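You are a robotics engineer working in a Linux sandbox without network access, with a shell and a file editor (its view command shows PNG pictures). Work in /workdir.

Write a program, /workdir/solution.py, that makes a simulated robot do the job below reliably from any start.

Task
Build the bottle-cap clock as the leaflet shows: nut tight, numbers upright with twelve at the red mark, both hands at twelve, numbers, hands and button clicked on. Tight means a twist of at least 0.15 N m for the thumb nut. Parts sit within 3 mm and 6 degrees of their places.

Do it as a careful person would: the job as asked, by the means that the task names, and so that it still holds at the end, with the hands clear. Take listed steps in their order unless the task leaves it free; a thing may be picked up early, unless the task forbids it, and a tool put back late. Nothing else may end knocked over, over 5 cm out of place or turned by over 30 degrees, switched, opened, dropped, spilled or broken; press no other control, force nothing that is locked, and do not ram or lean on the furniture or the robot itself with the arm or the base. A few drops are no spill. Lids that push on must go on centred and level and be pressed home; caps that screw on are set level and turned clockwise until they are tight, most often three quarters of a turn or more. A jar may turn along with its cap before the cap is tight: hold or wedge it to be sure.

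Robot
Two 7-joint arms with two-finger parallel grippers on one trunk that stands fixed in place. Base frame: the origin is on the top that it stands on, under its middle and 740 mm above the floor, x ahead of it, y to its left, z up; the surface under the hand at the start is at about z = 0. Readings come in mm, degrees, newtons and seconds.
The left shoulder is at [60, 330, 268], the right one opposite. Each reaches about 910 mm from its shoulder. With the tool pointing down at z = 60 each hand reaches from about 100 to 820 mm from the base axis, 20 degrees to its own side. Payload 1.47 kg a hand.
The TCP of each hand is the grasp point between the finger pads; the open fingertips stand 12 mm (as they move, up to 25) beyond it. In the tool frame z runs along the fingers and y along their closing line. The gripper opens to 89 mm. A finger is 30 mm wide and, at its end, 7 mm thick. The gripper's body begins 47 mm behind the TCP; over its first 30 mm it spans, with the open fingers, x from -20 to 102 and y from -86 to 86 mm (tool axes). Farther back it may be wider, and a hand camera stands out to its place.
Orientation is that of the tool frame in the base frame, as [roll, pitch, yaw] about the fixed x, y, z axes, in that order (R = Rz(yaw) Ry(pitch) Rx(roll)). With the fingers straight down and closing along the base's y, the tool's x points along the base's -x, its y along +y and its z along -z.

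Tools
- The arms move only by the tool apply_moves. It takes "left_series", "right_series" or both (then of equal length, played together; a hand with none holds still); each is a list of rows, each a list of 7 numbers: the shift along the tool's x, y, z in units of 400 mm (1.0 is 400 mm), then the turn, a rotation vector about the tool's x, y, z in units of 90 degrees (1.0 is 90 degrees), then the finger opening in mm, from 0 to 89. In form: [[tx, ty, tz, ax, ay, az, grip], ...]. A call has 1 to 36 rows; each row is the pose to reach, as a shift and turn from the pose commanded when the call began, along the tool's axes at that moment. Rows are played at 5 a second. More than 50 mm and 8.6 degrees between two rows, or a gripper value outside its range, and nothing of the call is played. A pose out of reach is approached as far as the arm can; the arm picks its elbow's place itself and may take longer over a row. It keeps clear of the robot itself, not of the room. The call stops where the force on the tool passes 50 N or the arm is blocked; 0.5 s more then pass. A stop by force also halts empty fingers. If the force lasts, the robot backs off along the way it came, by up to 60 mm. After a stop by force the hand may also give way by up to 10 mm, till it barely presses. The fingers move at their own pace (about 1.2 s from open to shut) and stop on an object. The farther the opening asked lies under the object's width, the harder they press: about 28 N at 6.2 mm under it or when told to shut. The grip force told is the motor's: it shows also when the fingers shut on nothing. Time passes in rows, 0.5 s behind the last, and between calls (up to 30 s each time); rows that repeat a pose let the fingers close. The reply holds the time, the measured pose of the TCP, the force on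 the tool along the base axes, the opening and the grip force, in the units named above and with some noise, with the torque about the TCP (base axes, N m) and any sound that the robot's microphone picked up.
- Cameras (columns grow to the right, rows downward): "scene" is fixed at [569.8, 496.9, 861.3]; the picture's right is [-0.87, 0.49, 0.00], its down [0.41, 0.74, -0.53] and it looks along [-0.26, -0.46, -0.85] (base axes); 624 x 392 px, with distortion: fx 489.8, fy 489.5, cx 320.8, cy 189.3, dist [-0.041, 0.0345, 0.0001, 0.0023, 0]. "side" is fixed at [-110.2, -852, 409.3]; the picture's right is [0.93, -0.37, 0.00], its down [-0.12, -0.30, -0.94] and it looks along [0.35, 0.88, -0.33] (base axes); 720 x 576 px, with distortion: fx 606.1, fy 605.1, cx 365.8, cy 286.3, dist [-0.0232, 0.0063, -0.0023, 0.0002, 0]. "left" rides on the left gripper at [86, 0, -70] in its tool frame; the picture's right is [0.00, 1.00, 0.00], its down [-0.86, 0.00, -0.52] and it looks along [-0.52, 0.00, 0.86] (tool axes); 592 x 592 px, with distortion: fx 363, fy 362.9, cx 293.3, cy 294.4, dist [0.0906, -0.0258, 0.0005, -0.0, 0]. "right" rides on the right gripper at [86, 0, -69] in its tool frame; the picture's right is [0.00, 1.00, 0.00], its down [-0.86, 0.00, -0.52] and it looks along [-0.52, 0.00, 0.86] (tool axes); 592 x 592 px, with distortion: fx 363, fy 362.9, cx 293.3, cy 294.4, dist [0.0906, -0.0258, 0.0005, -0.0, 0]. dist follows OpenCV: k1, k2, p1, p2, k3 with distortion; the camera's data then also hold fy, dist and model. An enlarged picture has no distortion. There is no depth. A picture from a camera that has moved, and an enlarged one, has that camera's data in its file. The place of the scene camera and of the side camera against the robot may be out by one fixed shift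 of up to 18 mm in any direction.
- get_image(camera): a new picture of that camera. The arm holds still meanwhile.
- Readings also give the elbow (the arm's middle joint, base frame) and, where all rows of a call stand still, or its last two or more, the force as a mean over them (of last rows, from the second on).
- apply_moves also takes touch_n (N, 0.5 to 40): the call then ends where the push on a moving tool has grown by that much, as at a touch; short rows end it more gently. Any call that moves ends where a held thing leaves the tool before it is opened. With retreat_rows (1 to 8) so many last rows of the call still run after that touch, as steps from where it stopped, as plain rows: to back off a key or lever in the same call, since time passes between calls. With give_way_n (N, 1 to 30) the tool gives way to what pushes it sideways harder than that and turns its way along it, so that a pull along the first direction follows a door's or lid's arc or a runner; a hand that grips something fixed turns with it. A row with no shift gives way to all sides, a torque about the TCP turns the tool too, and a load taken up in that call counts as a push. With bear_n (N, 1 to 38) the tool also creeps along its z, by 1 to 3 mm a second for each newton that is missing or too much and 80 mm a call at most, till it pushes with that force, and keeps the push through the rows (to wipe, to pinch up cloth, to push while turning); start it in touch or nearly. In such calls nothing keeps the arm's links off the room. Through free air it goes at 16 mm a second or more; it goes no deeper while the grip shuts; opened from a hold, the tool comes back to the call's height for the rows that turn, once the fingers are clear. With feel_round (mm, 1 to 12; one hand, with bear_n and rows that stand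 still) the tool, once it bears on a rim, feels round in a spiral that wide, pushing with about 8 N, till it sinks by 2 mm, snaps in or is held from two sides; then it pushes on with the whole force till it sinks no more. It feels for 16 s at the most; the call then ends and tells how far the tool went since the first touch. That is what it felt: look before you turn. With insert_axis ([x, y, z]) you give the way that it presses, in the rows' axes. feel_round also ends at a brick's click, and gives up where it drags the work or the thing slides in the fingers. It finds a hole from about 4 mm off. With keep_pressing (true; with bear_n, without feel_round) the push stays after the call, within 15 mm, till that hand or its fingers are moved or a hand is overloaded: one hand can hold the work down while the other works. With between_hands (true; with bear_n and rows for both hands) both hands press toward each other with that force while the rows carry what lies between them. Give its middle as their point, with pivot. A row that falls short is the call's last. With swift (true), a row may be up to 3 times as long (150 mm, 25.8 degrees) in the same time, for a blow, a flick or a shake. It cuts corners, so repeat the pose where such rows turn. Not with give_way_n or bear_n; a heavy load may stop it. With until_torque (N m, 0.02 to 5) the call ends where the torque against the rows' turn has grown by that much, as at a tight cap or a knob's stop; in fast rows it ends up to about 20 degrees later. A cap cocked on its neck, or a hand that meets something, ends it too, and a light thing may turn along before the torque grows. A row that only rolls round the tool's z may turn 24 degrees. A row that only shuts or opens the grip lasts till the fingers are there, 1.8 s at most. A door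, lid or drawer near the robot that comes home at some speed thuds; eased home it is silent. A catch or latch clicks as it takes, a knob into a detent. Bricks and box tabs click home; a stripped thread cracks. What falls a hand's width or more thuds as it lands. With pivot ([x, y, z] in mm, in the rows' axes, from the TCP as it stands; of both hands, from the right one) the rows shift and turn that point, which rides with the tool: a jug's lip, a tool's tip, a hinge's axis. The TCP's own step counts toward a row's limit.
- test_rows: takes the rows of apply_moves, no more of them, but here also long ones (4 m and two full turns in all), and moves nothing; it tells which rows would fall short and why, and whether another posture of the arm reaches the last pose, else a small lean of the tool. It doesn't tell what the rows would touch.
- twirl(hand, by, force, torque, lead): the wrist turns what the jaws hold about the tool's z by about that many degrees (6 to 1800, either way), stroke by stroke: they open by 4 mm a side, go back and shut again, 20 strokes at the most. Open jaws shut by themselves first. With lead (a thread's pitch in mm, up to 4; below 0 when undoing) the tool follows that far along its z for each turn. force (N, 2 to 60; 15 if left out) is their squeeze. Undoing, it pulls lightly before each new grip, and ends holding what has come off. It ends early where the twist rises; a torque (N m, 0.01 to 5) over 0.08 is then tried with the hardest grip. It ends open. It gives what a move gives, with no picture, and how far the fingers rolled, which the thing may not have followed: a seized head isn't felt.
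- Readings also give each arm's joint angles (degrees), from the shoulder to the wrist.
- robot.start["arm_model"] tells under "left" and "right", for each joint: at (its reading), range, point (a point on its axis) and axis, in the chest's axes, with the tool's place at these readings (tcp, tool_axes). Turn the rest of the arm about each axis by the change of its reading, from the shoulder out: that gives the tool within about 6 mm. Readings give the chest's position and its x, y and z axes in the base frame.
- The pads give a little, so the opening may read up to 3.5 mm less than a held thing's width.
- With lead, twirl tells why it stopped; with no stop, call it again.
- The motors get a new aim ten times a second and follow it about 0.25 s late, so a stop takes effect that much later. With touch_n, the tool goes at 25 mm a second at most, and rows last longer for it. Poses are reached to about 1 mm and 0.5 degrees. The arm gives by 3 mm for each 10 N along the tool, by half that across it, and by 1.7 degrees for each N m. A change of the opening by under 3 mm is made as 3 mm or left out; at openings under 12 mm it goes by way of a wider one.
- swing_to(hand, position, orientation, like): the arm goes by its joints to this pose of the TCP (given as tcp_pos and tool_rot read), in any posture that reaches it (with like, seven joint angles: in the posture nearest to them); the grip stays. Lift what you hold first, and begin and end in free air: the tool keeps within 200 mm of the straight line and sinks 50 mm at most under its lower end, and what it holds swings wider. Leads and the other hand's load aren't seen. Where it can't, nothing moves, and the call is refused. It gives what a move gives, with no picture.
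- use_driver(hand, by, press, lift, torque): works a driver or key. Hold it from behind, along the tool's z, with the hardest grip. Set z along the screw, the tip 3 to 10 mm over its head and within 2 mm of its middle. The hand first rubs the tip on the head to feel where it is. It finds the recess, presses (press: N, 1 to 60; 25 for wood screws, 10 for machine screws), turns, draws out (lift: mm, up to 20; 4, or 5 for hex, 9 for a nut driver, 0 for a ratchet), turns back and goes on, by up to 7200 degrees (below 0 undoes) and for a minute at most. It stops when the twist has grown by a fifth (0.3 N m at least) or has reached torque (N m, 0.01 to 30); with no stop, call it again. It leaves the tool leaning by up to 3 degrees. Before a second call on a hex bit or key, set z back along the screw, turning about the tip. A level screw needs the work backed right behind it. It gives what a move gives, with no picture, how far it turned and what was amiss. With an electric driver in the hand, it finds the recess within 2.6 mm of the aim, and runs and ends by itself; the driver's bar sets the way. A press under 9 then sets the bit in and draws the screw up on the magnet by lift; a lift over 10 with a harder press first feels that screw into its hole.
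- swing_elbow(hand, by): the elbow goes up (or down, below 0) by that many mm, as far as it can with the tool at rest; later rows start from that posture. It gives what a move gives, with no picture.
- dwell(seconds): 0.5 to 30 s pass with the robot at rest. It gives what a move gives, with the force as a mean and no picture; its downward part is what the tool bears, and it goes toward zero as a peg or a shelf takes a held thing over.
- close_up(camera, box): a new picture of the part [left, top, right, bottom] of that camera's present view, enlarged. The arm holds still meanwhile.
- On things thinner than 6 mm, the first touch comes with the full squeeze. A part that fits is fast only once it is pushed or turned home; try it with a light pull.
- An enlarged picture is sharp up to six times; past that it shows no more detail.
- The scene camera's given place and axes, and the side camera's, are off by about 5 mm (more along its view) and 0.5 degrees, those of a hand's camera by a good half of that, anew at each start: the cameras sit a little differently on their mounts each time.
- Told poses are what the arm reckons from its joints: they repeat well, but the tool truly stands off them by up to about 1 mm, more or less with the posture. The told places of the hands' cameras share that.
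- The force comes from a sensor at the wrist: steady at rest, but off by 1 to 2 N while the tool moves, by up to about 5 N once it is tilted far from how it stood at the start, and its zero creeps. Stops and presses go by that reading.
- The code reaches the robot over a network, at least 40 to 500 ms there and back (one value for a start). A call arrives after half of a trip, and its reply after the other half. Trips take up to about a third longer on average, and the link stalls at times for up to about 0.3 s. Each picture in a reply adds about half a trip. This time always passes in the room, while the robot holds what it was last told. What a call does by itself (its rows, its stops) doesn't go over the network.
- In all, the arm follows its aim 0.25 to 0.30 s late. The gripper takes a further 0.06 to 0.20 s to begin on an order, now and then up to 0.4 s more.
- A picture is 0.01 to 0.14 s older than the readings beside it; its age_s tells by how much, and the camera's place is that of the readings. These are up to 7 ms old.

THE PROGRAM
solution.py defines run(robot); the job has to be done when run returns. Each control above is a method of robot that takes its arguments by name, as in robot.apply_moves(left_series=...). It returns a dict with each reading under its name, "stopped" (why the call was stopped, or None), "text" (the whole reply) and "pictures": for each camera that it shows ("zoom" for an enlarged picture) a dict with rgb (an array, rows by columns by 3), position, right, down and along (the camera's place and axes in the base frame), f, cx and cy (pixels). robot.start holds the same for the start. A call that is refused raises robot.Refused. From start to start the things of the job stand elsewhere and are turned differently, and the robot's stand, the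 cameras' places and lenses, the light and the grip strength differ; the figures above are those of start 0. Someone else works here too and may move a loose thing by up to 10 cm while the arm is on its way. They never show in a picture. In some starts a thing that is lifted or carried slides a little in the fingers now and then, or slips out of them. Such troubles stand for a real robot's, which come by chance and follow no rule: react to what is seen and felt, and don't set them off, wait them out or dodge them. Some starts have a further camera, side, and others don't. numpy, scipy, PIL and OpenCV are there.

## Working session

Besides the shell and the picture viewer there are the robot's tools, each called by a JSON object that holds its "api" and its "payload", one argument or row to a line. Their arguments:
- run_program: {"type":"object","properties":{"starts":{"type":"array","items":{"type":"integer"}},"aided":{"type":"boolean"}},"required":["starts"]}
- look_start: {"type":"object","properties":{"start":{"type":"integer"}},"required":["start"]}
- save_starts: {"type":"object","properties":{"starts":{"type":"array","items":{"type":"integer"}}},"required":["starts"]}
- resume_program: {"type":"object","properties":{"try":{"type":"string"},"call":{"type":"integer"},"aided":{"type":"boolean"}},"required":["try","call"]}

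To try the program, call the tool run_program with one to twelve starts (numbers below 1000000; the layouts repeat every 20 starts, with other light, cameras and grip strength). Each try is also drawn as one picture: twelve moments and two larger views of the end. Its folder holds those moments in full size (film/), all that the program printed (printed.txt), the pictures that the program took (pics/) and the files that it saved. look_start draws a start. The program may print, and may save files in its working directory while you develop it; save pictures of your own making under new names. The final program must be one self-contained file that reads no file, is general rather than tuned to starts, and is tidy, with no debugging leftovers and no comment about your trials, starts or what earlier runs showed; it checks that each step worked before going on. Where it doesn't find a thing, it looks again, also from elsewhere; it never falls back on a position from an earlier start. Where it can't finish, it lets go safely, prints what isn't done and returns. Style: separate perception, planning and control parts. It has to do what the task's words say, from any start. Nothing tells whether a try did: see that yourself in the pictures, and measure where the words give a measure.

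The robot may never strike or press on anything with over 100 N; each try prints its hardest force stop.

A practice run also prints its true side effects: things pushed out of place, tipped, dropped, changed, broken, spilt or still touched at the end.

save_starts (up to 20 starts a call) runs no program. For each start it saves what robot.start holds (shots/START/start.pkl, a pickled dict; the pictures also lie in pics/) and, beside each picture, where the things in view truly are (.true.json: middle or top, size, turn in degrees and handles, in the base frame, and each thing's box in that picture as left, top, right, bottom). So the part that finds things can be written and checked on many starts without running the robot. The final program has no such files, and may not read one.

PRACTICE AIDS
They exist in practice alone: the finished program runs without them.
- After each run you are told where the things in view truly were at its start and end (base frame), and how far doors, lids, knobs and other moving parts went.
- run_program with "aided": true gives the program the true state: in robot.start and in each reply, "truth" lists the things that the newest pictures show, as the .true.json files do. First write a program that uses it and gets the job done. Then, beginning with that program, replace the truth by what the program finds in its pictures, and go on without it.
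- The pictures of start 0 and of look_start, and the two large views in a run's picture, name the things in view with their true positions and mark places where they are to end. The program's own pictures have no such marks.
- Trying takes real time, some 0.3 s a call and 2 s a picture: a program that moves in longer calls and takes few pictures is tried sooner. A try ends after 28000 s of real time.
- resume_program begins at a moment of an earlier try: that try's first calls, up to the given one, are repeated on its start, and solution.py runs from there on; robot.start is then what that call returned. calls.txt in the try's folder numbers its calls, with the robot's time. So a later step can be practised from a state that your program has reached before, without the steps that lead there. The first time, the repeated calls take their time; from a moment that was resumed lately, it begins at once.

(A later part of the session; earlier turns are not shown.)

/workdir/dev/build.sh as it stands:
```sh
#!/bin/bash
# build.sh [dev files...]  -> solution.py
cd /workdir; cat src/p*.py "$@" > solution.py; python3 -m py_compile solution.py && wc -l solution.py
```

View /workdir/runs/022_start5/film.png

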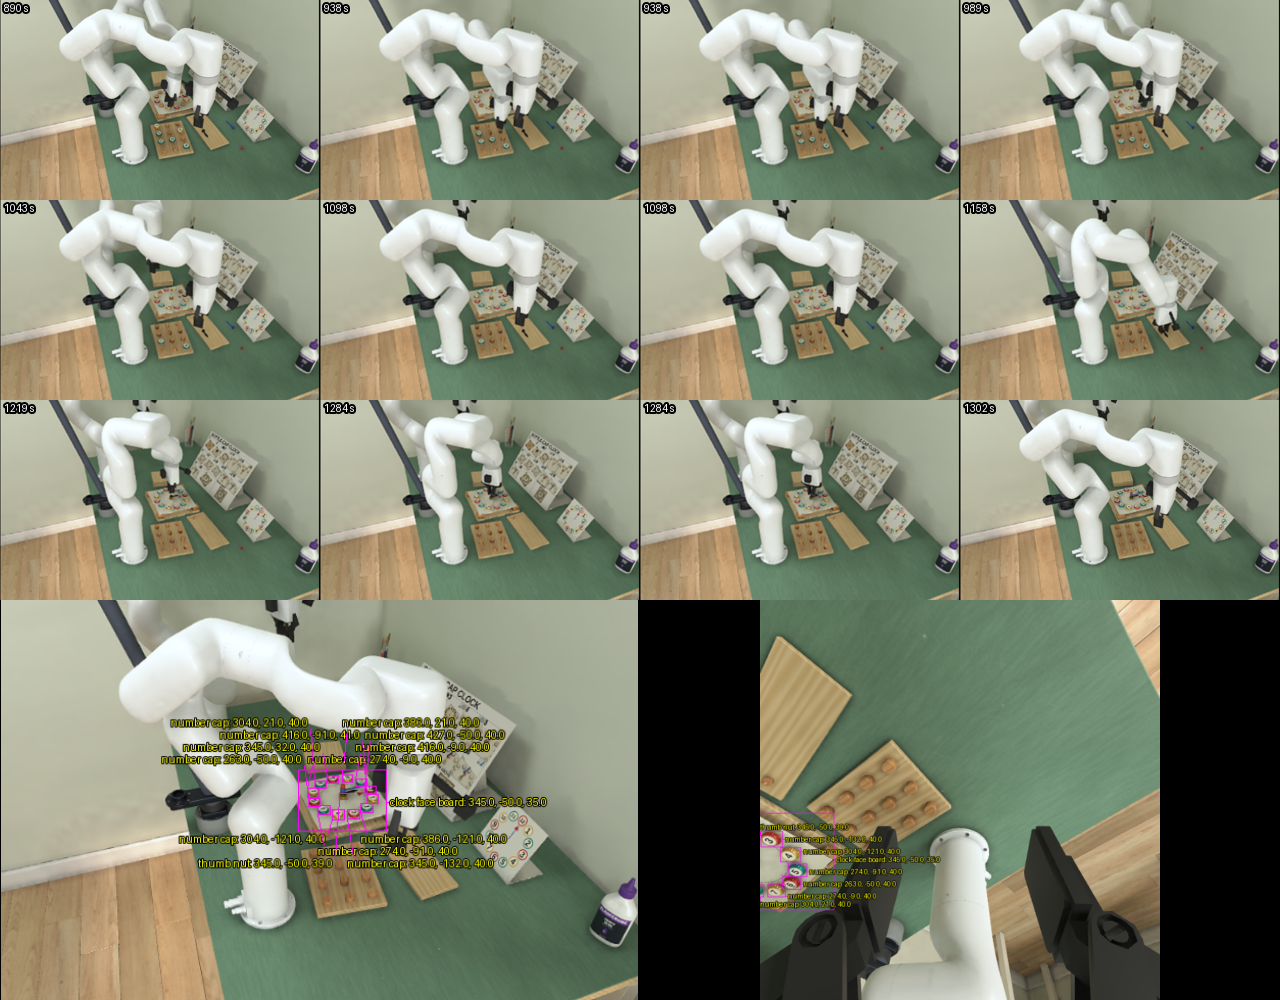

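View /workdir/runs/022_start5/o023.jpg

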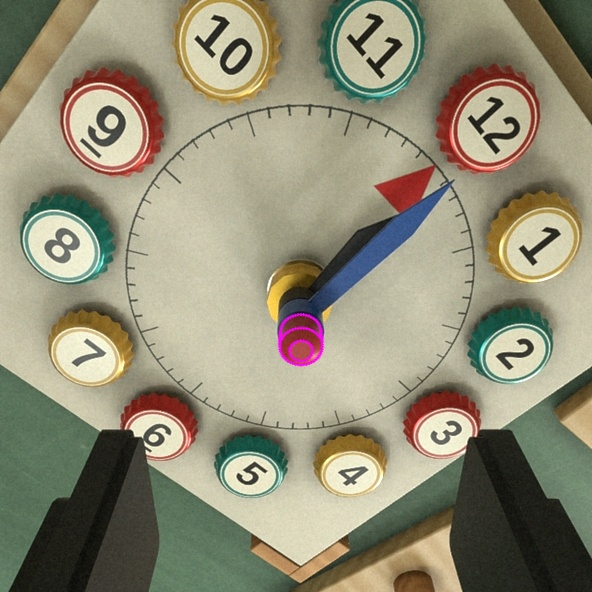

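```bash
cd /workdir && echo '{}' > dev/opt.json && dev/build.sh dev/log.py && cat src/p4_planning.py
```

```text
2383 solution.py


# ---------------------------------------------------------------------------
# Planning: what an arm reaches, what is in the way, and how to take a part
# ---------------------------------------------------------------------------

GRASP_ROOM, RELEASE_ROOM = 8.0, 4.0
HOVER, HEADROOM = 35.0, 7.0
MOST_CHECKS = 250


class Chain:
    """The joints of one arm, as the robot describes them."""

    def __init__(self, start, side):
        model = start["arm_model"][side]
        chest = frame(start["chest position"], np.array(start["chest axes"]).T)
        self.rest, self.limits = np.array(model["at"]), np.array(model["range"])
        self.points = carry(chest, model["point"])
        self.axes = unit(np.array(model["axis"]) @ chest[:3, :3].T)
        self.tool = chest @ frame(model["tcp"], Rotation.from_matrix(np.array(model["tool_axes"]).T).as_matrix())
        self.foot = self.points[0] * (1, 1, 0)
        self.roll_sense = -np.sign(self.axes[6] @ self.tool[:3, 2])

    def forward(self, angles):
        """The tool's pose, and a point on each joint's axis with that axis."""
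        swings = Rotation.from_rotvec(self.axes * (angles - self.rest)[:, None], degrees=True).as_matrix()
        pose, points, axes = np.eye(4), [], []
        for point, axis, swing in zip(self.points, self.axes, swings):
            points.append(carry(pose, point))
            axes.append(pose[:3, :3] @ axis)
            pose = pose @ frame(point - swing @ point, swing)
        return pose @ self.tool, np.array(points), np.array(axes)

    def solve(self, tool):
        """Joint angles for a tool pose, with the elbow up and room to spare; None out of reach."""
        azimuth, *_, roll = self.polar(tool)
        angles = np.array([azimuth * self.axes[0, 2], 0, 0, 110, 0, 70, self.roll_sense * roll])
        spare = np.array([5, 5, 5, 4, 5, 5, 10])
        for _ in range(30):
            pose, points, axes = self.forward(angles)
            miss = np.r_[(place_of(tool) - place_of(pose)) / 300, np.radians(six_of(tool @ inverse(pose))[3:])]
            if length(miss) < 1e-3:
                return angles
            slopes = np.vstack([np.cross(axes, place_of(pose) - points).T / 300, axes.T])
            slopes[:, 2] = 0
            step = slopes.T @ np.linalg.solve(slopes @ slopes.T + 1e-4 * np.eye(6), miss)
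            angles = angles + np.degrees(step) * min(1, 0.5 / np.abs(step).max())
            angles = np.clip(angles, self.limits[:, 0] + spare, self.limits[:, 1] - spare)
        return None

    def polar(self, tool, angles=None):
        """A tool pose as azimuth, radius and height about the foot, two angles of lean and the roll."""
        x, y, z = place_of(tool) - self.foot
        azimuth = bearing((x, y))
        local = turn(z=-azimuth) @ tool @ turn(x=180)
        lean = unit(np.cross(UP, local[:3, 2])) * tilt_of(local)
        roll = yaw_of(turn(*-lean) @ local)
        if angles is not None:
            roll = self.roll_sense * angles[6] + wrap(roll - self.roll_sense * angles[6])
        return np.array([azimuth, math.hypot(x, y), z, lean[0], lean[1], roll])

    def from_polar(self, values):
        azimuth, radius, z, lean_x, lean_y, roll = values
        return (frame(self.foot) @ turn(z=azimuth) @ shift(radius, 0, z) @ turn(lean_x, lean_y)
                @ turn(z=roll) @ turn(x=180))


class Bench:
    """Where the things on the table are known to be, and which parts are fitted."""

    def __init__(self, chains):
        self.poses, self.fitted = {}, []
        self.robot = [turned_body([(60, 0), (60, 330)], 12, centre)
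                      for centre in [(10, 0)] + [chain.foot[:2] for chain in chains]]
        self.papers, self.stands, self.bare_spots = [], [], []

    def solids(self, thing):
        return [solid.moved(self.poses[thing]) for solid in thing.shape.solids]

    def obstacles(self, without=None):
        return (self.robot + self.papers + self.stands
                + [solid for thing in self.poses if thing is not without for solid in self.solids(thing)])

    def near(self, point, without, within=150):
        """The solids that may hide something at the point."""
        return [solid for solid in self.obstacles(without) if solid.distance(point) < within and solid.high[2] > point[2]]

    def lookalikes(self, part):
        """Solids in which the part's paint may show without being the part."""
        solids = [solid for thing in self.poses if isinstance(thing, Part) and thing not in (part, DIAL)
                  for solid in self.solids(thing)]
        if DIAL in self.poses and part.paint == "red":
            solids.append(prism(RED_MARK[:, :2], (DIAL_FACE - 1, DIAL_FACE)).moved(self.poses[DIAL]))
        return self.robot + self.papers + solids

    def move_board(self, pose):
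        """Takes a new pose for the board; what is fitted moves along."""
        change = pose @ inverse(self.poses[DIAL])
        for part in {DIAL, *self.fitted}:
            self.poses[part] = change @ self.poses[part]

    def seat(self, part):
        """The pose in which the part is to end."""
        base = self.poses[CRADLE if part in (MOVEMENT, DIAL) else DIAL]
        if part is MOVEMENT:
            x, y = 0, 0
        elif part.number:
            x, y, _ = peg_place(part.number)
        else:
            x, y, _ = carry(inverse(base) @ self.poses[MOVEMENT], (0, 0, 45))
        return base @ shift(x, y, SEATS[part].height)

    def free_spots(self, part, point, count=3):
        """Places on the bare table, near a point, with room for the part and the fingers."""
        obstacles, spots = self.obstacles(part), []
        for spot in sorted(self.bare_spots, key=lambda spot: length(spot - point)):
            if (len(spots) < count and all(length(spot - other) > 70 for other in spots)
                    and min(solid.distance(spot + 5 * UP) for solid in obstacles) > 40 + part.size / 3):
                spots.append(spot)
        return spots


@dataclass
class Cloud:
    """Points on a moving thing, each with the room that it needs."""
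    points: np.ndarray
    radii: np.ndarray

    @staticmethod
    def around(solids, step, radius):
        points = np.vstack([solid.skin(step) for solid in solids])
        return Cloud(points, np.full(len(points), float(radius)))

    def moved(self, pose):
        return Cloud(carry(pose, self.points), self.radii)

    def __add__(self, other):
        return Cloud(np.vstack([self.points, other.points]), np.r_[self.radii, other.radii])

    def clearance(self, obstacles, enough=12.0):
        """The least distance to the table and the obstacles, up to enough."""
        least = min(enough, (self.points[:, 2] - self.radii).min())
        low = self.points - (self.radii + enough)[:, None]
        high = self.points + (self.radii + enough)[:, None]
        lowest, highest = low.min(axis=0), high.max(axis=0)
        for solid in obstacles:
            if np.all(solid.low < highest) and np.all(solid.high > lowest):
                near = np.flatnonzero(low[:, 2] < solid.high[2])
                near = near[np.all((low[near] < solid.high) & (high[near] > solid.low), axis=1)]
                if len(near):
                    least = min(least, (solid.distance(self.points[near]) - self.radii[near]).min())
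        return least

    def room_below(self, obstacles, margin):
        """How far the points can sink and still keep a margin."""
        depth = 0.0
        for _ in range(8):
            step = self.moved(shift(z=-depth)).clearance(obstacles, 40) - margin
            if step < 1:
                break
            depth += step
        return depth


@functools.lru_cache(maxsize=None)
def finger_cloud(opening, room=0):
    """The fingers at an opening, and opened by room from there."""
    clouds = [Cloud.around(finger_solids(width, fingertip(opening)), 2.5, 0) for width in {opening, opening + room}]
    cloud = functools.reduce(Cloud.__add__, clouds)
    behind = fingertip(opening) - cloud.points[:, 2]
    keep = (behind < 12) | (np.arange(len(behind)) % 5 == 0)
    return Cloud(cloud.points[keep], np.interp(behind[keep], (12, 30), (0, 4)))


@functools.lru_cache(maxsize=None)
def body_cloud(opening):
    return Cloud.around(body_solids(opening), 12, 8)


@functools.lru_cache(maxsize=None)
def part_cloud(part):
    return Cloud.around(part.shape.solids, max(2.0, np.ptp(part.corners) / 25), 0)


def arm_fits(chain, tool, opening, obstacles):
    """Whether the arm can hold the tool there with its body, wrist and forearm clear."""
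    if body_cloud(round(opening)).moved(tool).clearance(obstacles) < 0:
        return False
    angles = chain.solve(tool)
    if angles is None:
        return False
    points = chain.forward(angles)[1]
    forearm = Cloud(np.linspace(points[3], points[5], 8), np.full(8, 62.0))
    return forearm.clearance([solid for solid in obstacles if solid.distance(chain.foot + UP) > 0]) >= 0


def tool_fits(chain, tool, opening, obstacles):
    return (finger_cloud(round(opening)).moved(tool).clearance(obstacles) > 8
            and arm_fits(chain, tool, opening, obstacles))


def parking_pose(chain, bench):
    """High up and to the arm's own side of the cradle."""
    side = np.sign(chain.foot[1])
    aside = np.clip(side * bench.poses[CRADLE][1, 3] + 150, 0, 250) if CRADLE in bench.poses else 0
    return chain.from_polar((side * math.degrees(math.asin(aside / 290)), 290, 330, 0, 0, 0))


def overhead_pose(arm, eye):
    """The tool pose at which the camera looks straight down from the eye, with the fingers on its far side."""
    for spin in sorted(range(-180, 180, 10), key=abs):
        tool = frame(eye, axes_from(-UP, heading(90 + spin))) @ inverse(arm.mount)
        if arm.chain.solve(tool) is not None:
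            return tool
    raise Trouble(f"the {arm.side} camera cannot look down from {eye}")


def vantages(arm, point, height, wanted_roll, visited, obstacles):
    """Yields tool poses near a roll, each unlike the others, that show the point from a side not yet visited."""
    chain, (ahead, _, behind) = arm.chain, place_of(arm.mount)
    azimuth, stands, offered = bearing(point - chain.foot), [], []

    def sight(tool):
        return unit(place_of(tool @ arm.mount) - point)

    for roll, lean, slant in itertools.product(range(-150, 151, 15), (0, -15, 15, -30, 30), (25, 10, 35)):
        tool = (pointing_down(point, azimuth + roll, lean)
                @ shift(x=(height - behind) * math.tan(math.radians(slant)) - ahead, z=-height))
        alike = sum(max(0, 0.5 - length(sight(tool) - sight(other))) for other in visited)
        stands.append((abs(roll - wanted_roll) / 60 + abs(slant - 25) / 30 + strain(chain, tool) + 8 * alike, tool))
    for _, tool in sorted(stands, key=lambda stand: stand[0])[:200]:
        if all(wrists_apart(tool, other) for other in offered) and tool_fits(chain, tool, arm.opening, obstacles):
            offered.append(tool)
            yield tool


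def wrists_apart(tool, other):
    return length(carry(tool, (0, 0, -250)) - carry(other, (0, 0, -250))) > 35


def routes(chain, start, angles, goal, cloud, obstacles, low=False):
    """Clear ways between two tool poses, lowest first: up, round the arm's foot and down.

    A low way first follows the tops of what it passes over.
    """
    first, last = chain.polar(start, angles), chain.polar(goal, chain.solve(goal))
    change = np.abs(last - first)
    count = max(1, math.ceil(max(change[0] * max(first[1], last[1]) / 1400, change[1] / 25, *(change[3:] / 8))))
    wanted = min(10, *(cloud.moved(pose).clearance(obstacles) - 1 for pose in (start, goal)))
    for rise, bulge in itertools.product((0, 20, 45, 80, 130, 200), (0, 60, -60)):
        way = np.linspace(first, last, 2 * count + 1)
        way[:, 2] = max(first[2], last[2]) + rise
        way[:, 1] += bulge * np.sin(np.linspace(0, math.pi, len(way)))
        poses = [chain.from_polar(values) for values in way]
        if all(cloud.moved(pose).clearance(obstacles) >= wanted for pose in poses):
            if low:
                dips = np.array([cloud.moved(pose).room_below(obstacles, HEADROOM) for pose in poses])
                dips = ndimage.minimum_filter1d(dips, 5)
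                dips[[0, -1]] = np.minimum(dips[[0, -1]], way[0, 2] - (first[2], last[2]))
                yield [shift(z=-dip) @ pose for dip, pose in zip(dips[::2], poses[::2])] + [goal]
                low = False
            yield poses[::2] + [goal]


@dataclass
class Plan:
    """How to move a part: the tool's pose on it, and where it is to end."""
    chain: Chain
    grasp: np.ndarray
    target: np.ndarray
    room: float


def grasp_on(part, hold, lean, aside=0.0, depth=0.0):
    """The tool's pose on the part; the middle of its band lies aside on the pads and depth behind their tips."""
    return (hold @ shift(z=np.mean(part.band)) @ turn(x=180) @ turn(y=lean)
            @ shift(x=-aside, z=depth - fingertip(part.width)))


@functools.lru_cache(maxsize=None)
def seatings(part, lean):
    """Places for the part on the pads as (cost, aside, depth), those that hold it best first."""
    line = np.linspace((0, 0, part.band[0]), (0, 0, part.band[1]), 12)
    options = []
    for aside, depth in itertools.product((0, -5, 5, -9, 9, -11.5, 11.5), np.arange(-1, 8, 0.5)):
        x, _, z = carry(inverse(grasp_on(part, np.eye(4), lean, aside, depth)), line).T
        inside = np.minimum(PAD_HALF_WIDTH - np.abs(x), fingertip(part.width) - z)
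        held = np.clip(inside / 2.5, 0, 1).mean()
        if held > 0.35:
            options.append((2 * (1 - held) + 0.03 * abs(aside) + 0.02 * depth, aside, depth))
    return sorted(options)


def fixed_targets(part, seat):
    """The poses in which a part is let go in its seat."""
    poses = [shift(z=SEATS[part].drop) @ seat @ spin for spin in turns(part.period)]
    return lambda chain, grasp: [(0, pose) for pose in poses]


def resting_targets(part, spots):
    """Poses in which a part can be let go over one of the spots; the more upright, the cheaper."""
    corners, middle = part.corners, part.middle

    def targets(chain, grasp):
        options = []
        for lean in range(-60, 61, 5):
            tilt = tilt_of(pointing_down((0, 0, 0), 0, lean) @ inverse(grasp))
            options.append((tilt / 8 + 6 * (tilt > part.topple), lean))
        options.sort(key=lambda option: option[0] + lean_strain(abs(option[1])))
        found = []
        for cost, lean in options[:2] + [option for option in options[2:] if option[1] in (-30, -15, 40)]:
            for rank, spot in enumerate(spots):
                for roll in (0, 90, -90):
                    pose = pointing_down((0, 0, 0), bearing(spot - chain.foot) + roll, lean) @ inverse(grasp)
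                    x, y, _ = spot - carry(pose, middle)
                    pose = shift(x, y, -carry(pose, corners)[:, 2].min()) @ pose
                    found += [(cost + 0.2 * rank + drop / 5, shift(z=drop) @ pose)
                              for drop in ((0, 3) if lean > -30 else (0, 3, 10, 20))]
        return found

    return targets


def plan_moves(chains, part, source, targets, obstacles, most_effort):
    """Yields plans for taking a part from its source to one of the targets, the best first.

    targets(chain, grasp) lists (cost, pose of the part). The first chain is
    preferred. Candidates are only checked in full at the head of the queue.
    """
    queue, order = [], itertools.count()
    for chain, (index, hold), lean in itertools.product(chains, enumerate(part.holds), range(-180, 180, 10)):
        grasp = grasp_on(part, hold, lean)
        effort = strain(chain, source @ grasp) + hindrance(part, hold) + 0.7 * (chain is not chains[0])
        if effort < most_effort:
            for cost, target in targets(chain, grasp):
                cost += effort + strain(chain, target @ grasp)
                queue.append((cost, next(order), (chain, index, lean, target)))
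    heapq.heapify(queue)
    space, checked = Space(part, obstacles), 0
    while queue:
        cost, _, entry = heapq.heappop(queue)
        if isinstance(entry, Plan):
            yield entry
        elif checked < MOST_CHECKS:
            chain, index, lean, target = entry
            grasp = grasp_on(part, part.holds[index], lean)
            if space.admits(chain, source @ grasp) and space.admits(chain, target @ grasp):
                checked += 1
                best = best_seating(part, part.holds[index], lean, source, target, space)
                if best:
                    heapq.heappush(queue, (cost + best[0] - 1.0, next(order), Plan(chain, best[1], target, best[2])))


class Space:
    """The room that the obstacles leave to a hand that holds a part; answers are kept."""

    def __init__(self, part, obstacles):
        self.width, self.obstacles, self.answers = round(part.width), obstacles, {}

    def recall(self, question, pose, decimals, work_out):
        key = question, (np.round(pose[:3] * (20, 20, 20, 1), decimals) + 0.0).tobytes()
        if key not in self.answers:
            self.answers[key] = work_out()
        return self.answers[key]

    def admits(self, chain, tool):
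        """Whether the arm fits in there and on its way up from there."""
        return self.recall(chain, tool, 0, lambda: all(
            arm_fits(chain, shift(z=z) @ tool, self.width + GRASP_ROOM, self.obstacles) for z in (0, HOVER + 15)))

    def spare(self, tool, room):
        """How far the fingers stay from everything, shut or opened by room."""
        near = self.recall(None, frame(place_of(tool) / 20), 0, lambda: [
            solid for solid in self.obstacles if solid.distance(place_of(tool)) < 130])
        return self.recall(room, tool, 1, lambda: finger_cloud(self.width, room).moved(tool).clearance(near, 1.5))


def strain(chain, tool):
    """A cost for tool poses that lean, roll far or lie near the ends of the arm's reach."""
    offset = place_of(tool) - chain.foot
    roll = abs(wrap(yaw_of(tool) - bearing(offset)))
    radius = length(offset[:2])
    lean = math.degrees(math.acos(min(1.0, max(-1.0, -tool[2, 2]))))
    return lean_strain(lean) + 0.3 * (roll / 180) ** 2 + max(radius - 620, 250 - radius, 0) / 150


def lean_strain(lean):
    return lean / 15 + (max(lean - 40, 0) / 20) ** 2


def hindrance(part, hold):
    """A cost for holds in which the camera sees little of a hand's blade."""
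    return 0.3 * abs(hold[1, 0]) if part in HANDS else 0


def best_seating(part, hold, lean, source, target, space):
    """The firmest clear grasp with this hold and lean, as (cost, grasp, room to open); or None."""
    middle = carry(hold, (0, 0, np.mean(part.band)))
    own = [solid for solid in part.shape.solids if 0 < solid.distance(middle) < 60]
    width, best = round(part.width), None
    tips = np.array([(x, y * width / 2, fingertip(width)) for x in (-16, 16) for y in (-1, 1)])
    for cost, aside, depth in seatings(part, lean):
        if best and cost >= best[0]:
            break
        grasp = grasp_on(part, hold, lean, aside, depth)
        if min(carry(pose @ grasp, tips)[:, 2].min() for pose in (source, target)) < 0.8:
            continue
        if min(space.spare(pose @ grasp, RELEASE_ROOM) for pose in (source, target)) < 0.7:
            continue
        fingers = carry(grasp, finger_cloud(width, RELEASE_ROOM).points)
        spare = min([space.spare(target @ grasp, RELEASE_ROOM)] + [solid.distance(fingers).min() for solid in own])
        for extra, room in ((0, GRASP_ROOM), (0.5, RELEASE_ROOM)):
            least = min(spare, space.spare(source @ grasp, room))
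            total = cost + extra + 0.8 * (1.5 - least)
            if least >= 0.7 and (best is None or total < best[0]):
                best = total, grasp, room
    return best
```

{"api": "run_program", "payload": {
  "starts": [20,23,24,26,27,37]
}}

```text
start 20: the program ran to its end; ended at 116 s after 108 calls; force stops 0; side effects: none; picture: runs/023_start20/film.png
truly, at the start (base frame, mm): clock movement middle [99.0, 153.0, 29.0], turned -100.0 degrees; clock face board middle [394.0, 296.0, 42.0], turned -98.0 degrees; steel washer middle [445.0, -140.0, 21.0], turned -90.0 degrees; number cap middle [184.0, -188.0, 26.0], turned -58.0 degrees; number cap middle [202.0, -236.0, 26.0], turned -95.0 degrees; number cap middle [220.0, -285.0, 26.0], turned -65.0 degrees; number cap middle [238.0, -334.0, 26.0], turned -40.0 degrees; number cap middle [233.0, -169.0, 26.0], turned -80.0 degrees; number cap middle [251.0, -218.0, 26.0], turned -52.0 degrees; number cap middle [269.0, -267.0, 26.0], turned -102.0 degrees; number cap middle [287.0, -316.0, 26.0], turned -62.0 degrees; number cap middle [281.0, -151.0, 26.0], turned -85.0 degrees; number cap middle [300.0, -200.0, 26.0], turned -46.0 degrees; number cap middle [318.0, -249.0, 26.0], turned -76.0 degrees; number cap middle [336.0, -297.0, 26.0], turned -35.0 degrees; thumb nut middle [525.0, -51.0, 5.0], turned -140.0 degrees
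truly, at the end (base frame, mm): clock movement middle [99.0, 153.0, 29.0], turned -100.0 degrees; clock face board middle [394.0, 296.0, 42.0], turned -98.0 degrees; steel washer middle [445.0, -140.0, 21.0], turned -90.0 degrees; number cap middle [184.0, -188.0, 26.0], turned -58.0 degrees; number cap middle [202.0, -236.0, 26.0], turned -95.0 degrees; number cap middle [220.0, -285.0, 26.0], turned -65.0 degrees; number cap middle [238.0, -334.0, 26.0], turned -40.0 degrees; number cap middle [233.0, -169.0, 26.0], turned -80.0 degrees; number cap middle [251.0, -218.0, 26.0], turned -52.0 degrees; number cap middle [269.0, -267.0, 26.0], turned -102.0 degrees; number cap middle [287.0, -316.0, 26.0], turned -62.0 degrees; number cap middle [281.0, -151.0, 26.0], turned -85.0 degrees; number cap middle [300.0, -200.0, 26.0], turned -46.0 degrees; number cap middle [318.0, -249.0, 26.0], turned -76.0 degrees; number cap middle [336.0, -297.0, 26.0], turned -35.0 degrees; thumb nut middle [525.0, -51.0, 5.0], turned -140.0 degrees
Setback: the right arm found no clear way.
Setback: the right arm found no clear way.
Setback: the right arm found no clear way.
Setback: the right arm found no clear way.
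Setback: the right arm found no clear way.
Setback: the right arm found no clear way.
Giving up: a step failed 6 times.
While clearing the hands: the right arm found no clear way.
Not fitted: movement, board, washer, nut, cap 12, cap 3, cap 6, cap 9, cap 1, cap 4, cap 7, cap 10, cap 2, cap 5, cap 8, cap 11, hour hand, minute hand, button.

start 23: the program ran to its end; ended at 160 s after 95 calls; force stops 0; side effects: none; picture: runs/023_start23/film.png
truly, at the start (base frame, mm): clock movement middle [117.0, 162.0, 29.0], turned 140.0 degrees; clock face board middle [390.0, 461.0, 42.0], turned -58.0 degrees; steel washer middle [386.0, -19.0, 21.0], turned -90.0 degrees; number cap middle [108.0, -52.0, 26.0], turned -51.0 degrees; number cap middle [131.0, -98.0, 26.0], turned -88.0 degrees; number cap middle [155.0, -144.0, 26.0], turned -58.0 degrees; number cap middle [179.0, -190.0, 26.0], turned -33.0 degrees; number cap middle [154.0, -28.0, 26.0], turned -73.0 degrees; number cap middle [178.0, -74.0, 26.0], turned -45.0 degrees; number cap middle [201.0, -120.0, 26.0], turned -95.0 degrees; number cap middle [225.0, -167.0, 26.0], turned -55.0 degrees; number cap middle [200.0, -4.0, 26.0], turned -78.0 degrees; number cap middle [224.0, -50.0, 26.0], turned -39.0 degrees; number cap middle [248.0, -97.0, 26.0], turned -69.0 degrees; number cap middle [271.0, -143.0, 26.0], turned -28.0 degrees; thumb nut middle [467.0, -65.0, 11.0], turned -84.0 degrees
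truly, at the end (base frame, mm): clock movement middle [117.0, 162.0, 29.0], turned 140.0 degrees; clock face board middle [390.0, 461.0, 42.0], turned -58.0 degrees; steel washer middle [386.0, -19.0, 21.0], turned -90.0 degrees; number cap middle [108.0, -52.0, 26.0], turned -51.0 degrees; number cap middle [131.0, -98.0, 26.0], turned -88.0 degrees; number cap middle [155.0, -144.0, 26.0], turned -58.0 degrees; number cap middle [179.0, -190.0, 26.0], turned -33.0 degrees; number cap middle [154.0, -28.0, 26.0], turned -73.0 degrees; number cap middle [178.0, -74.0, 26.0], turned -45.0 degrees; number cap middle [201.0, -120.0, 26.0], turned -95.0 degrees; number cap middle [225.0, -167.0, 26.0], turned -55.0 degrees; number cap middle [200.0, -4.0, 26.0], turned -78.0 degrees; number cap middle [224.0, -50.0, 26.0], turned -39.0 degrees; number cap middle [248.0, -97.0, 26.0], turned -69.0 degrees; number cap middle [271.0, -143.0, 26.0], turned -28.0 degrees; thumb nut middle [467.0, -65.0, 11.0], turned -84.0 degrees
Setback: no grasp of the movement is clear.
Setback: no grasp of the movement is clear.
Setback: no grasp of the movement is clear.
Setback: no grasp of the movement is clear.
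Setback: no grasp of the movement is clear.
Setback: no grasp of the movement is clear.
Giving up: a step failed 6 times.
Not fitted: movement, board, washer, nut, cap 12, cap 3, cap 6, cap 9, cap 1, cap 4, cap 7, cap 10, cap 2, cap 5, cap 8, cap 11, hour hand, minute hand, button.

start 24: the program ran to its end; ended at 1794 s after 944 calls; force stops 0; side effects: none; picture: runs/023_start24/film.png
truly, at the start (base frame, mm): clock movement middle [117.0, 47.0, 29.0], turned -154.0 degrees; clock face board middle [401.0, 387.0, 42.0], turned -114.0 degrees; steel washer middle [457.0, -112.0, 21.0], turned -81.0 degrees; number cap middle [156.0, -54.0, 26.0], turned -82.0 degrees; number cap middle [152.0, -106.0, 26.0], turned -119.0 degrees; number cap middle [149.0, -158.0, 26.0], turned -89.0 degrees; number cap middle [145.0, -210.0, 26.0], turned -64.0 degrees; number cap middle [207.0, -57.0, 26.0], turned -104.0 degrees; number cap middle [204.0, -109.0, 26.0], turned -76.0 degrees; number cap middle [201.0, -161.0, 26.0], turned -126.0 degrees; number cap middle [197.0, -213.0, 26.0], turned -86.0 degrees; number cap middle [259.0, -61.0, 26.0], turned -109.0 degrees; number cap middle [256.0, -113.0, 26.0], turned -70.0 degrees; number cap middle [252.0, -165.0, 26.0], turned -100.0 degrees; number cap middle [249.0, -216.0, 26.0], turned -59.0 degrees; thumb nut middle [520.0, -153.0, 15.0], turned -174.0 degrees
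truly, at the end (base frame, mm): clock movement middle [358.0, 100.0, 41.0], turned -90.0 degrees; clock face board middle [345.0, 100.0, 35.0], turned -90.0 degrees; steel washer middle [345.0, 100.0, 34.0], turned -67.0 degrees; number cap middle [274.0, 141.0, 40.0], turned -90.0 degrees; number cap middle [386.0, 29.0, 40.0], turned -90.0 degrees; number cap middle [416.0, 141.0, 40.0], turned -90.0 degrees; number cap middle [304.0, 29.0, 40.0], turned -90.0 degrees; number cap middle [345.0, 182.0, 40.0], turned -90.0 degrees; number cap middle [427.0, 100.0, 40.0], turned -90.0 degrees; number cap middle [274.0, 59.0, 40.0], turned -90.0 degrees; number cap middle [416.0, 59.0, 40.0], turned -92.0 degrees; number cap middle [345.0, 18.0, 40.0], turned -90.0 degrees; number cap middle [386.0, 171.0, 40.0], turned -91.0 degrees; number cap middle [263.0, 100.0, 40.0], turned -89.0 degrees; number cap middle [304.0, 171.0, 40.0], turned -90.0 degrees; thumb nut middle [346.0, 100.0, 39.0], turned -175.0 degrees
Setback: the cap 6 is 0.7 mm aside, 0.5 mm high and turned by 8 degrees.
Setback: the board does not show where it was.
Setback: the right arm did not get to its goal: stopped in row 3 (right hand): the held thing left the tool; the commanded pose is now the measured one.
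Setback: the board does not show where it was.
Setback: the right arm did not get to its goal: stopped in row 3 (right hand): the held thing left the tool; the commanded pose is now the measured one.
Setback: the minute hand does not sit in the fingers as it was taken.
The clock is built.

start 26: the program ran to its end; ended at 137 s after 126 calls; force stops 0; side effects: none; picture: runs/023_start26/film.png
truly, at the start (base frame, mm): clock movement middle [206.0, 379.0, 29.0], turned -64.0 degrees; clock face board middle [438.0, 469.0, 42.0], turned -100.0 degrees; steel washer middle [435.0, 31.0, 21.0], turned -90.0 degrees; number cap middle [236.0, 8.0, 26.0], turned -115.0 degrees; number cap middle [205.0, -34.0, 26.0], turned -152.0 degrees; number cap middle [174.0, -75.0, 26.0], turned -122.0 degrees; number cap middle [143.0, -117.0, 26.0], turned -97.0 degrees; number cap middle [278.0, -23.0, 26.0], turned -137.0 degrees; number cap middle [247.0, -65.0, 26.0], turned -109.0 degrees; number cap middle [216.0, -107.0, 26.0], turned -159.0 degrees; number cap middle [185.0, -148.0, 26.0], turned -119.0 degrees; number cap middle [320.0, -54.0, 26.0], turned -142.0 degrees; number cap middle [289.0, -96.0, 26.0], turned -103.0 degrees; number cap middle [258.0, -138.0, 26.0], turned -133.0 degrees; number cap middle [226.0, -179.0, 26.0], turned -92.0 degrees; thumb nut middle [541.0, 68.0, 5.0], turned 162.0 degrees
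truly, at the end (base frame, mm): clock movement middle [206.0, 379.0, 29.0], turned -64.0 degrees; clock face board middle [438.0, 469.0, 42.0], turned -100.0 degrees; steel washer middle [435.0, 31.0, 21.0], turned -90.0 degrees; number cap middle [236.0, 8.0, 26.0], turned -115.0 degrees; number cap middle [205.0, -34.0, 26.0], turned -152.0 degrees; number cap middle [174.0, -75.0, 26.0], turned -122.0 degrees; number cap middle [143.0, -117.0, 26.0], turned -97.0 degrees; number cap middle [278.0, -23.0, 26.0], turned -137.0 degrees; number cap middle [247.0, -65.0, 26.0], turned -109.0 degrees; number cap middle [216.0, -107.0, 26.0], turned -159.0 degrees; number cap middle [185.0, -148.0, 26.0], turned -119.0 degrees; number cap middle [320.0, -54.0, 26.0], turned -142.0 degrees; number cap middle [289.0, -96.0, 26.0], turned -103.0 degrees; number cap middle [258.0, -138.0, 26.0], turned -133.0 degrees; number cap middle [226.0, -179.0, 26.0], turned -92.0 degrees; thumb nut middle [541.0, 68.0, 5.0], turned 162.0 degrees
Setback: no grasp of the movement is clear.
Setback: no grasp of the movement is clear.
Setback: no grasp of the movement is clear.
Setback: no grasp of the movement is clear.
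Setback: no grasp of the movement is clear.
Setback: no grasp of the movement is clear.
Giving up: a step failed 6 times.
Not fitted: movement, board, washer, nut, cap 12, cap 3, cap 6, cap 9, cap 1, cap 4, cap 7, cap 10, cap 2, cap 5, cap 8, cap 11, hour hand, minute hand, button.

start 27: the program ran to its end; ended at 338 s after 159 calls; force stops 0; side effects: none; picture: runs/023_start27/film.png
truly, at the start (base frame, mm): clock movement middle [107.0, -107.0, 29.0], turned -5.0 degrees; clock face board middle [379.0, -72.0, 42.0], turned -94.0 degrees; steel washer middle [414.0, -515.0, 21.0], turned -91.0 degrees; number cap middle [200.0, -483.0, 26.0], turned -117.0 degrees; number cap middle [168.0, -523.0, 26.0], turned -154.0 degrees; number cap middle [136.0, -564.0, 26.0], turned -124.0 degrees; number cap middle [103.0, -605.0, 26.0], turned -99.0 degrees; number cap middle [241.0, -515.0, 26.0], turned -139.0 degrees; number cap middle [209.0, -556.0, 26.0], turned -111.0 degrees; number cap middle [176.0, -596.0, 26.0], turned -161.0 degrees; number cap middle [144.0, -637.0, 26.0], turned -121.0 degrees; number cap middle [282.0, -547.0, 26.0], turned -144.0 degrees; number cap middle [249.0, -588.0, 26.0], turned -105.0 degrees; number cap middle [217.0, -629.0, 26.0], turned -135.0 degrees; number cap middle [185.0, -669.0, 26.0], turned -94.0 degrees; thumb nut middle [466.0, -539.0, 15.0], turned -161.0 degrees
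truly, at the end (base frame, mm): clock movement middle [107.0, -107.0, 29.0], turned -5.0 degrees; clock face board middle [379.0, -72.0, 42.0], turned -94.0 degrees; steel washer middle [414.0, -515.0, 21.0], turned -91.0 degrees; number cap middle [200.0, -483.0, 26.0], turned -117.0 degrees; number cap middle [168.0, -523.0, 26.0], turned -154.0 degrees; number cap middle [136.0, -564.0, 26.0], turned -124.0 degrees; number cap middle [103.0, -605.0, 26.0], turned -99.0 degrees; number cap middle [241.0, -515.0, 26.0], turned -139.0 degrees; number cap middle [209.0, -556.0, 26.0], turned -111.0 degrees; number cap middle [176.0, -596.0, 26.0], turned -161.0 degrees; number cap middle [144.0, -637.0, 26.0], turned -121.0 degrees; number cap middle [282.0, -547.0, 26.0], turned -144.0 degrees; number cap middle [249.0, -588.0, 26.0], turned -105.0 degrees; number cap middle [217.0, -629.0, 26.0], turned -135.0 degrees; number cap middle [185.0, -669.0, 26.0], turned -94.0 degrees; thumb nut middle [466.0, -539.0, 15.0], turned -161.0 degrees
Setback: the left arm did not get to its goal: it fell short.
Setback: the left arm did not get to its goal: it fell short.
Setback: the left arm did not get to its goal: it fell short.
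Setback: the left arm did not get to its goal: it fell short.
Setback: the left arm did not get to its goal: it fell short.
Setback: the left arm did not get to its goal: it fell short.
Giving up: a step failed 6 times.
Not fitted: movement, board, washer, nut, cap 12, cap 3, cap 6, cap 9, cap 1, cap 4, cap 7, cap 10, cap 2, cap 5, cap 8, cap 11, hour hand, minute hand, button.

start 37: the program ran to its end; ended at 217 s after 223 calls; force stops 0; side effects: none; picture: runs/023_start37/film.png
truly, at the start (base frame, mm): clock movement middle [84.0, 169.0, 29.0], turned -20.0 degrees; clock face board middle [391.0, 311.0, 42.0], turned -83.0 degrees; steel washer middle [429.0, -113.0, 21.0], turned -96.0 degrees; number cap middle [154.0, -47.0, 26.0], turned -86.0 degrees; number cap middle [147.0, -98.0, 26.0], turned -123.0 degrees; number cap middle [140.0, -150.0, 26.0], turned -93.0 degrees; number cap middle [133.0, -201.0, 26.0], turned -68.0 degrees; number cap middle [206.0, -54.0, 26.0], turned -108.0 degrees; number cap middle [198.0, -106.0, 26.0], turned -80.0 degrees; number cap middle [191.0, -157.0, 26.0], turned -130.0 degrees; number cap middle [184.0, -209.0, 26.0], turned -90.0 degrees; number cap middle [257.0, -61.0, 26.0], turned -113.0 degrees; number cap middle [250.0, -113.0, 26.0], turned -74.0 degrees; number cap middle [243.0, -164.0, 26.0], turned -104.0 degrees; number cap middle [236.0, -216.0, 26.0], turned -63.0 degrees; thumb nut middle [495.0, -200.0, 11.0], turned -115.0 degrees
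truly, at the end (base frame, mm): clock movement middle [144.0, 170.0, 29.0], turned -17.0 degrees; clock face board middle [391.0, 311.0, 42.0], turned -83.0 degrees; steel washer middle [429.0, -113.0, 21.0], turned -96.0 degrees; number cap middle [154.0, -47.0, 26.0], turned -86.0 degrees; number cap middle [147.0, -98.0, 26.0], turned -123.0 degrees; number cap middle [140.0, -150.0, 26.0], turned -93.0 degrees; number cap middle [133.0, -201.0, 26.0], turned -68.0 degrees; number cap middle [206.0, -54.0, 26.0], turned -108.0 degrees; number cap middle [198.0, -106.0, 26.0], turned -80.0 degrees; number cap middle [191.0, -157.0, 26.0], turned -130.0 degrees; number cap middle [184.0, -209.0, 26.0], turned -90.0 degrees; number cap middle [257.0, -61.0, 26.0], turned -113.0 degrees; number cap middle [250.0, -113.0, 26.0], turned -74.0 degrees; number cap middle [243.0, -164.0, 26.0], turned -104.0 degrees; number cap middle [236.0, -216.0, 26.0], turned -63.0 degrees; thumb nut middle [495.0, -200.0, 11.0], turned -115.0 degrees
Setback: the right arm has no vantage of [137. 160.   4.].
Setback: no grasp of the movement is clear.
Setback: the right arm found no clear way.
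Setback: the right arm found no clear way.
Setback: the right arm found no clear way.
Setback: the right arm found no clear way.
Giving up: a step failed 6 times.
While clearing the hands: the right arm found no clear way.
While clearing the hands: the right arm found no clear way.
Not fitted: movement, board, washer, nut, cap 12, cap 3, cap 6, cap 9, cap 1, cap 4, cap 7, cap 10, cap 2, cap 5, cap 8, cap 11, hour hand, minute hand, button.
```

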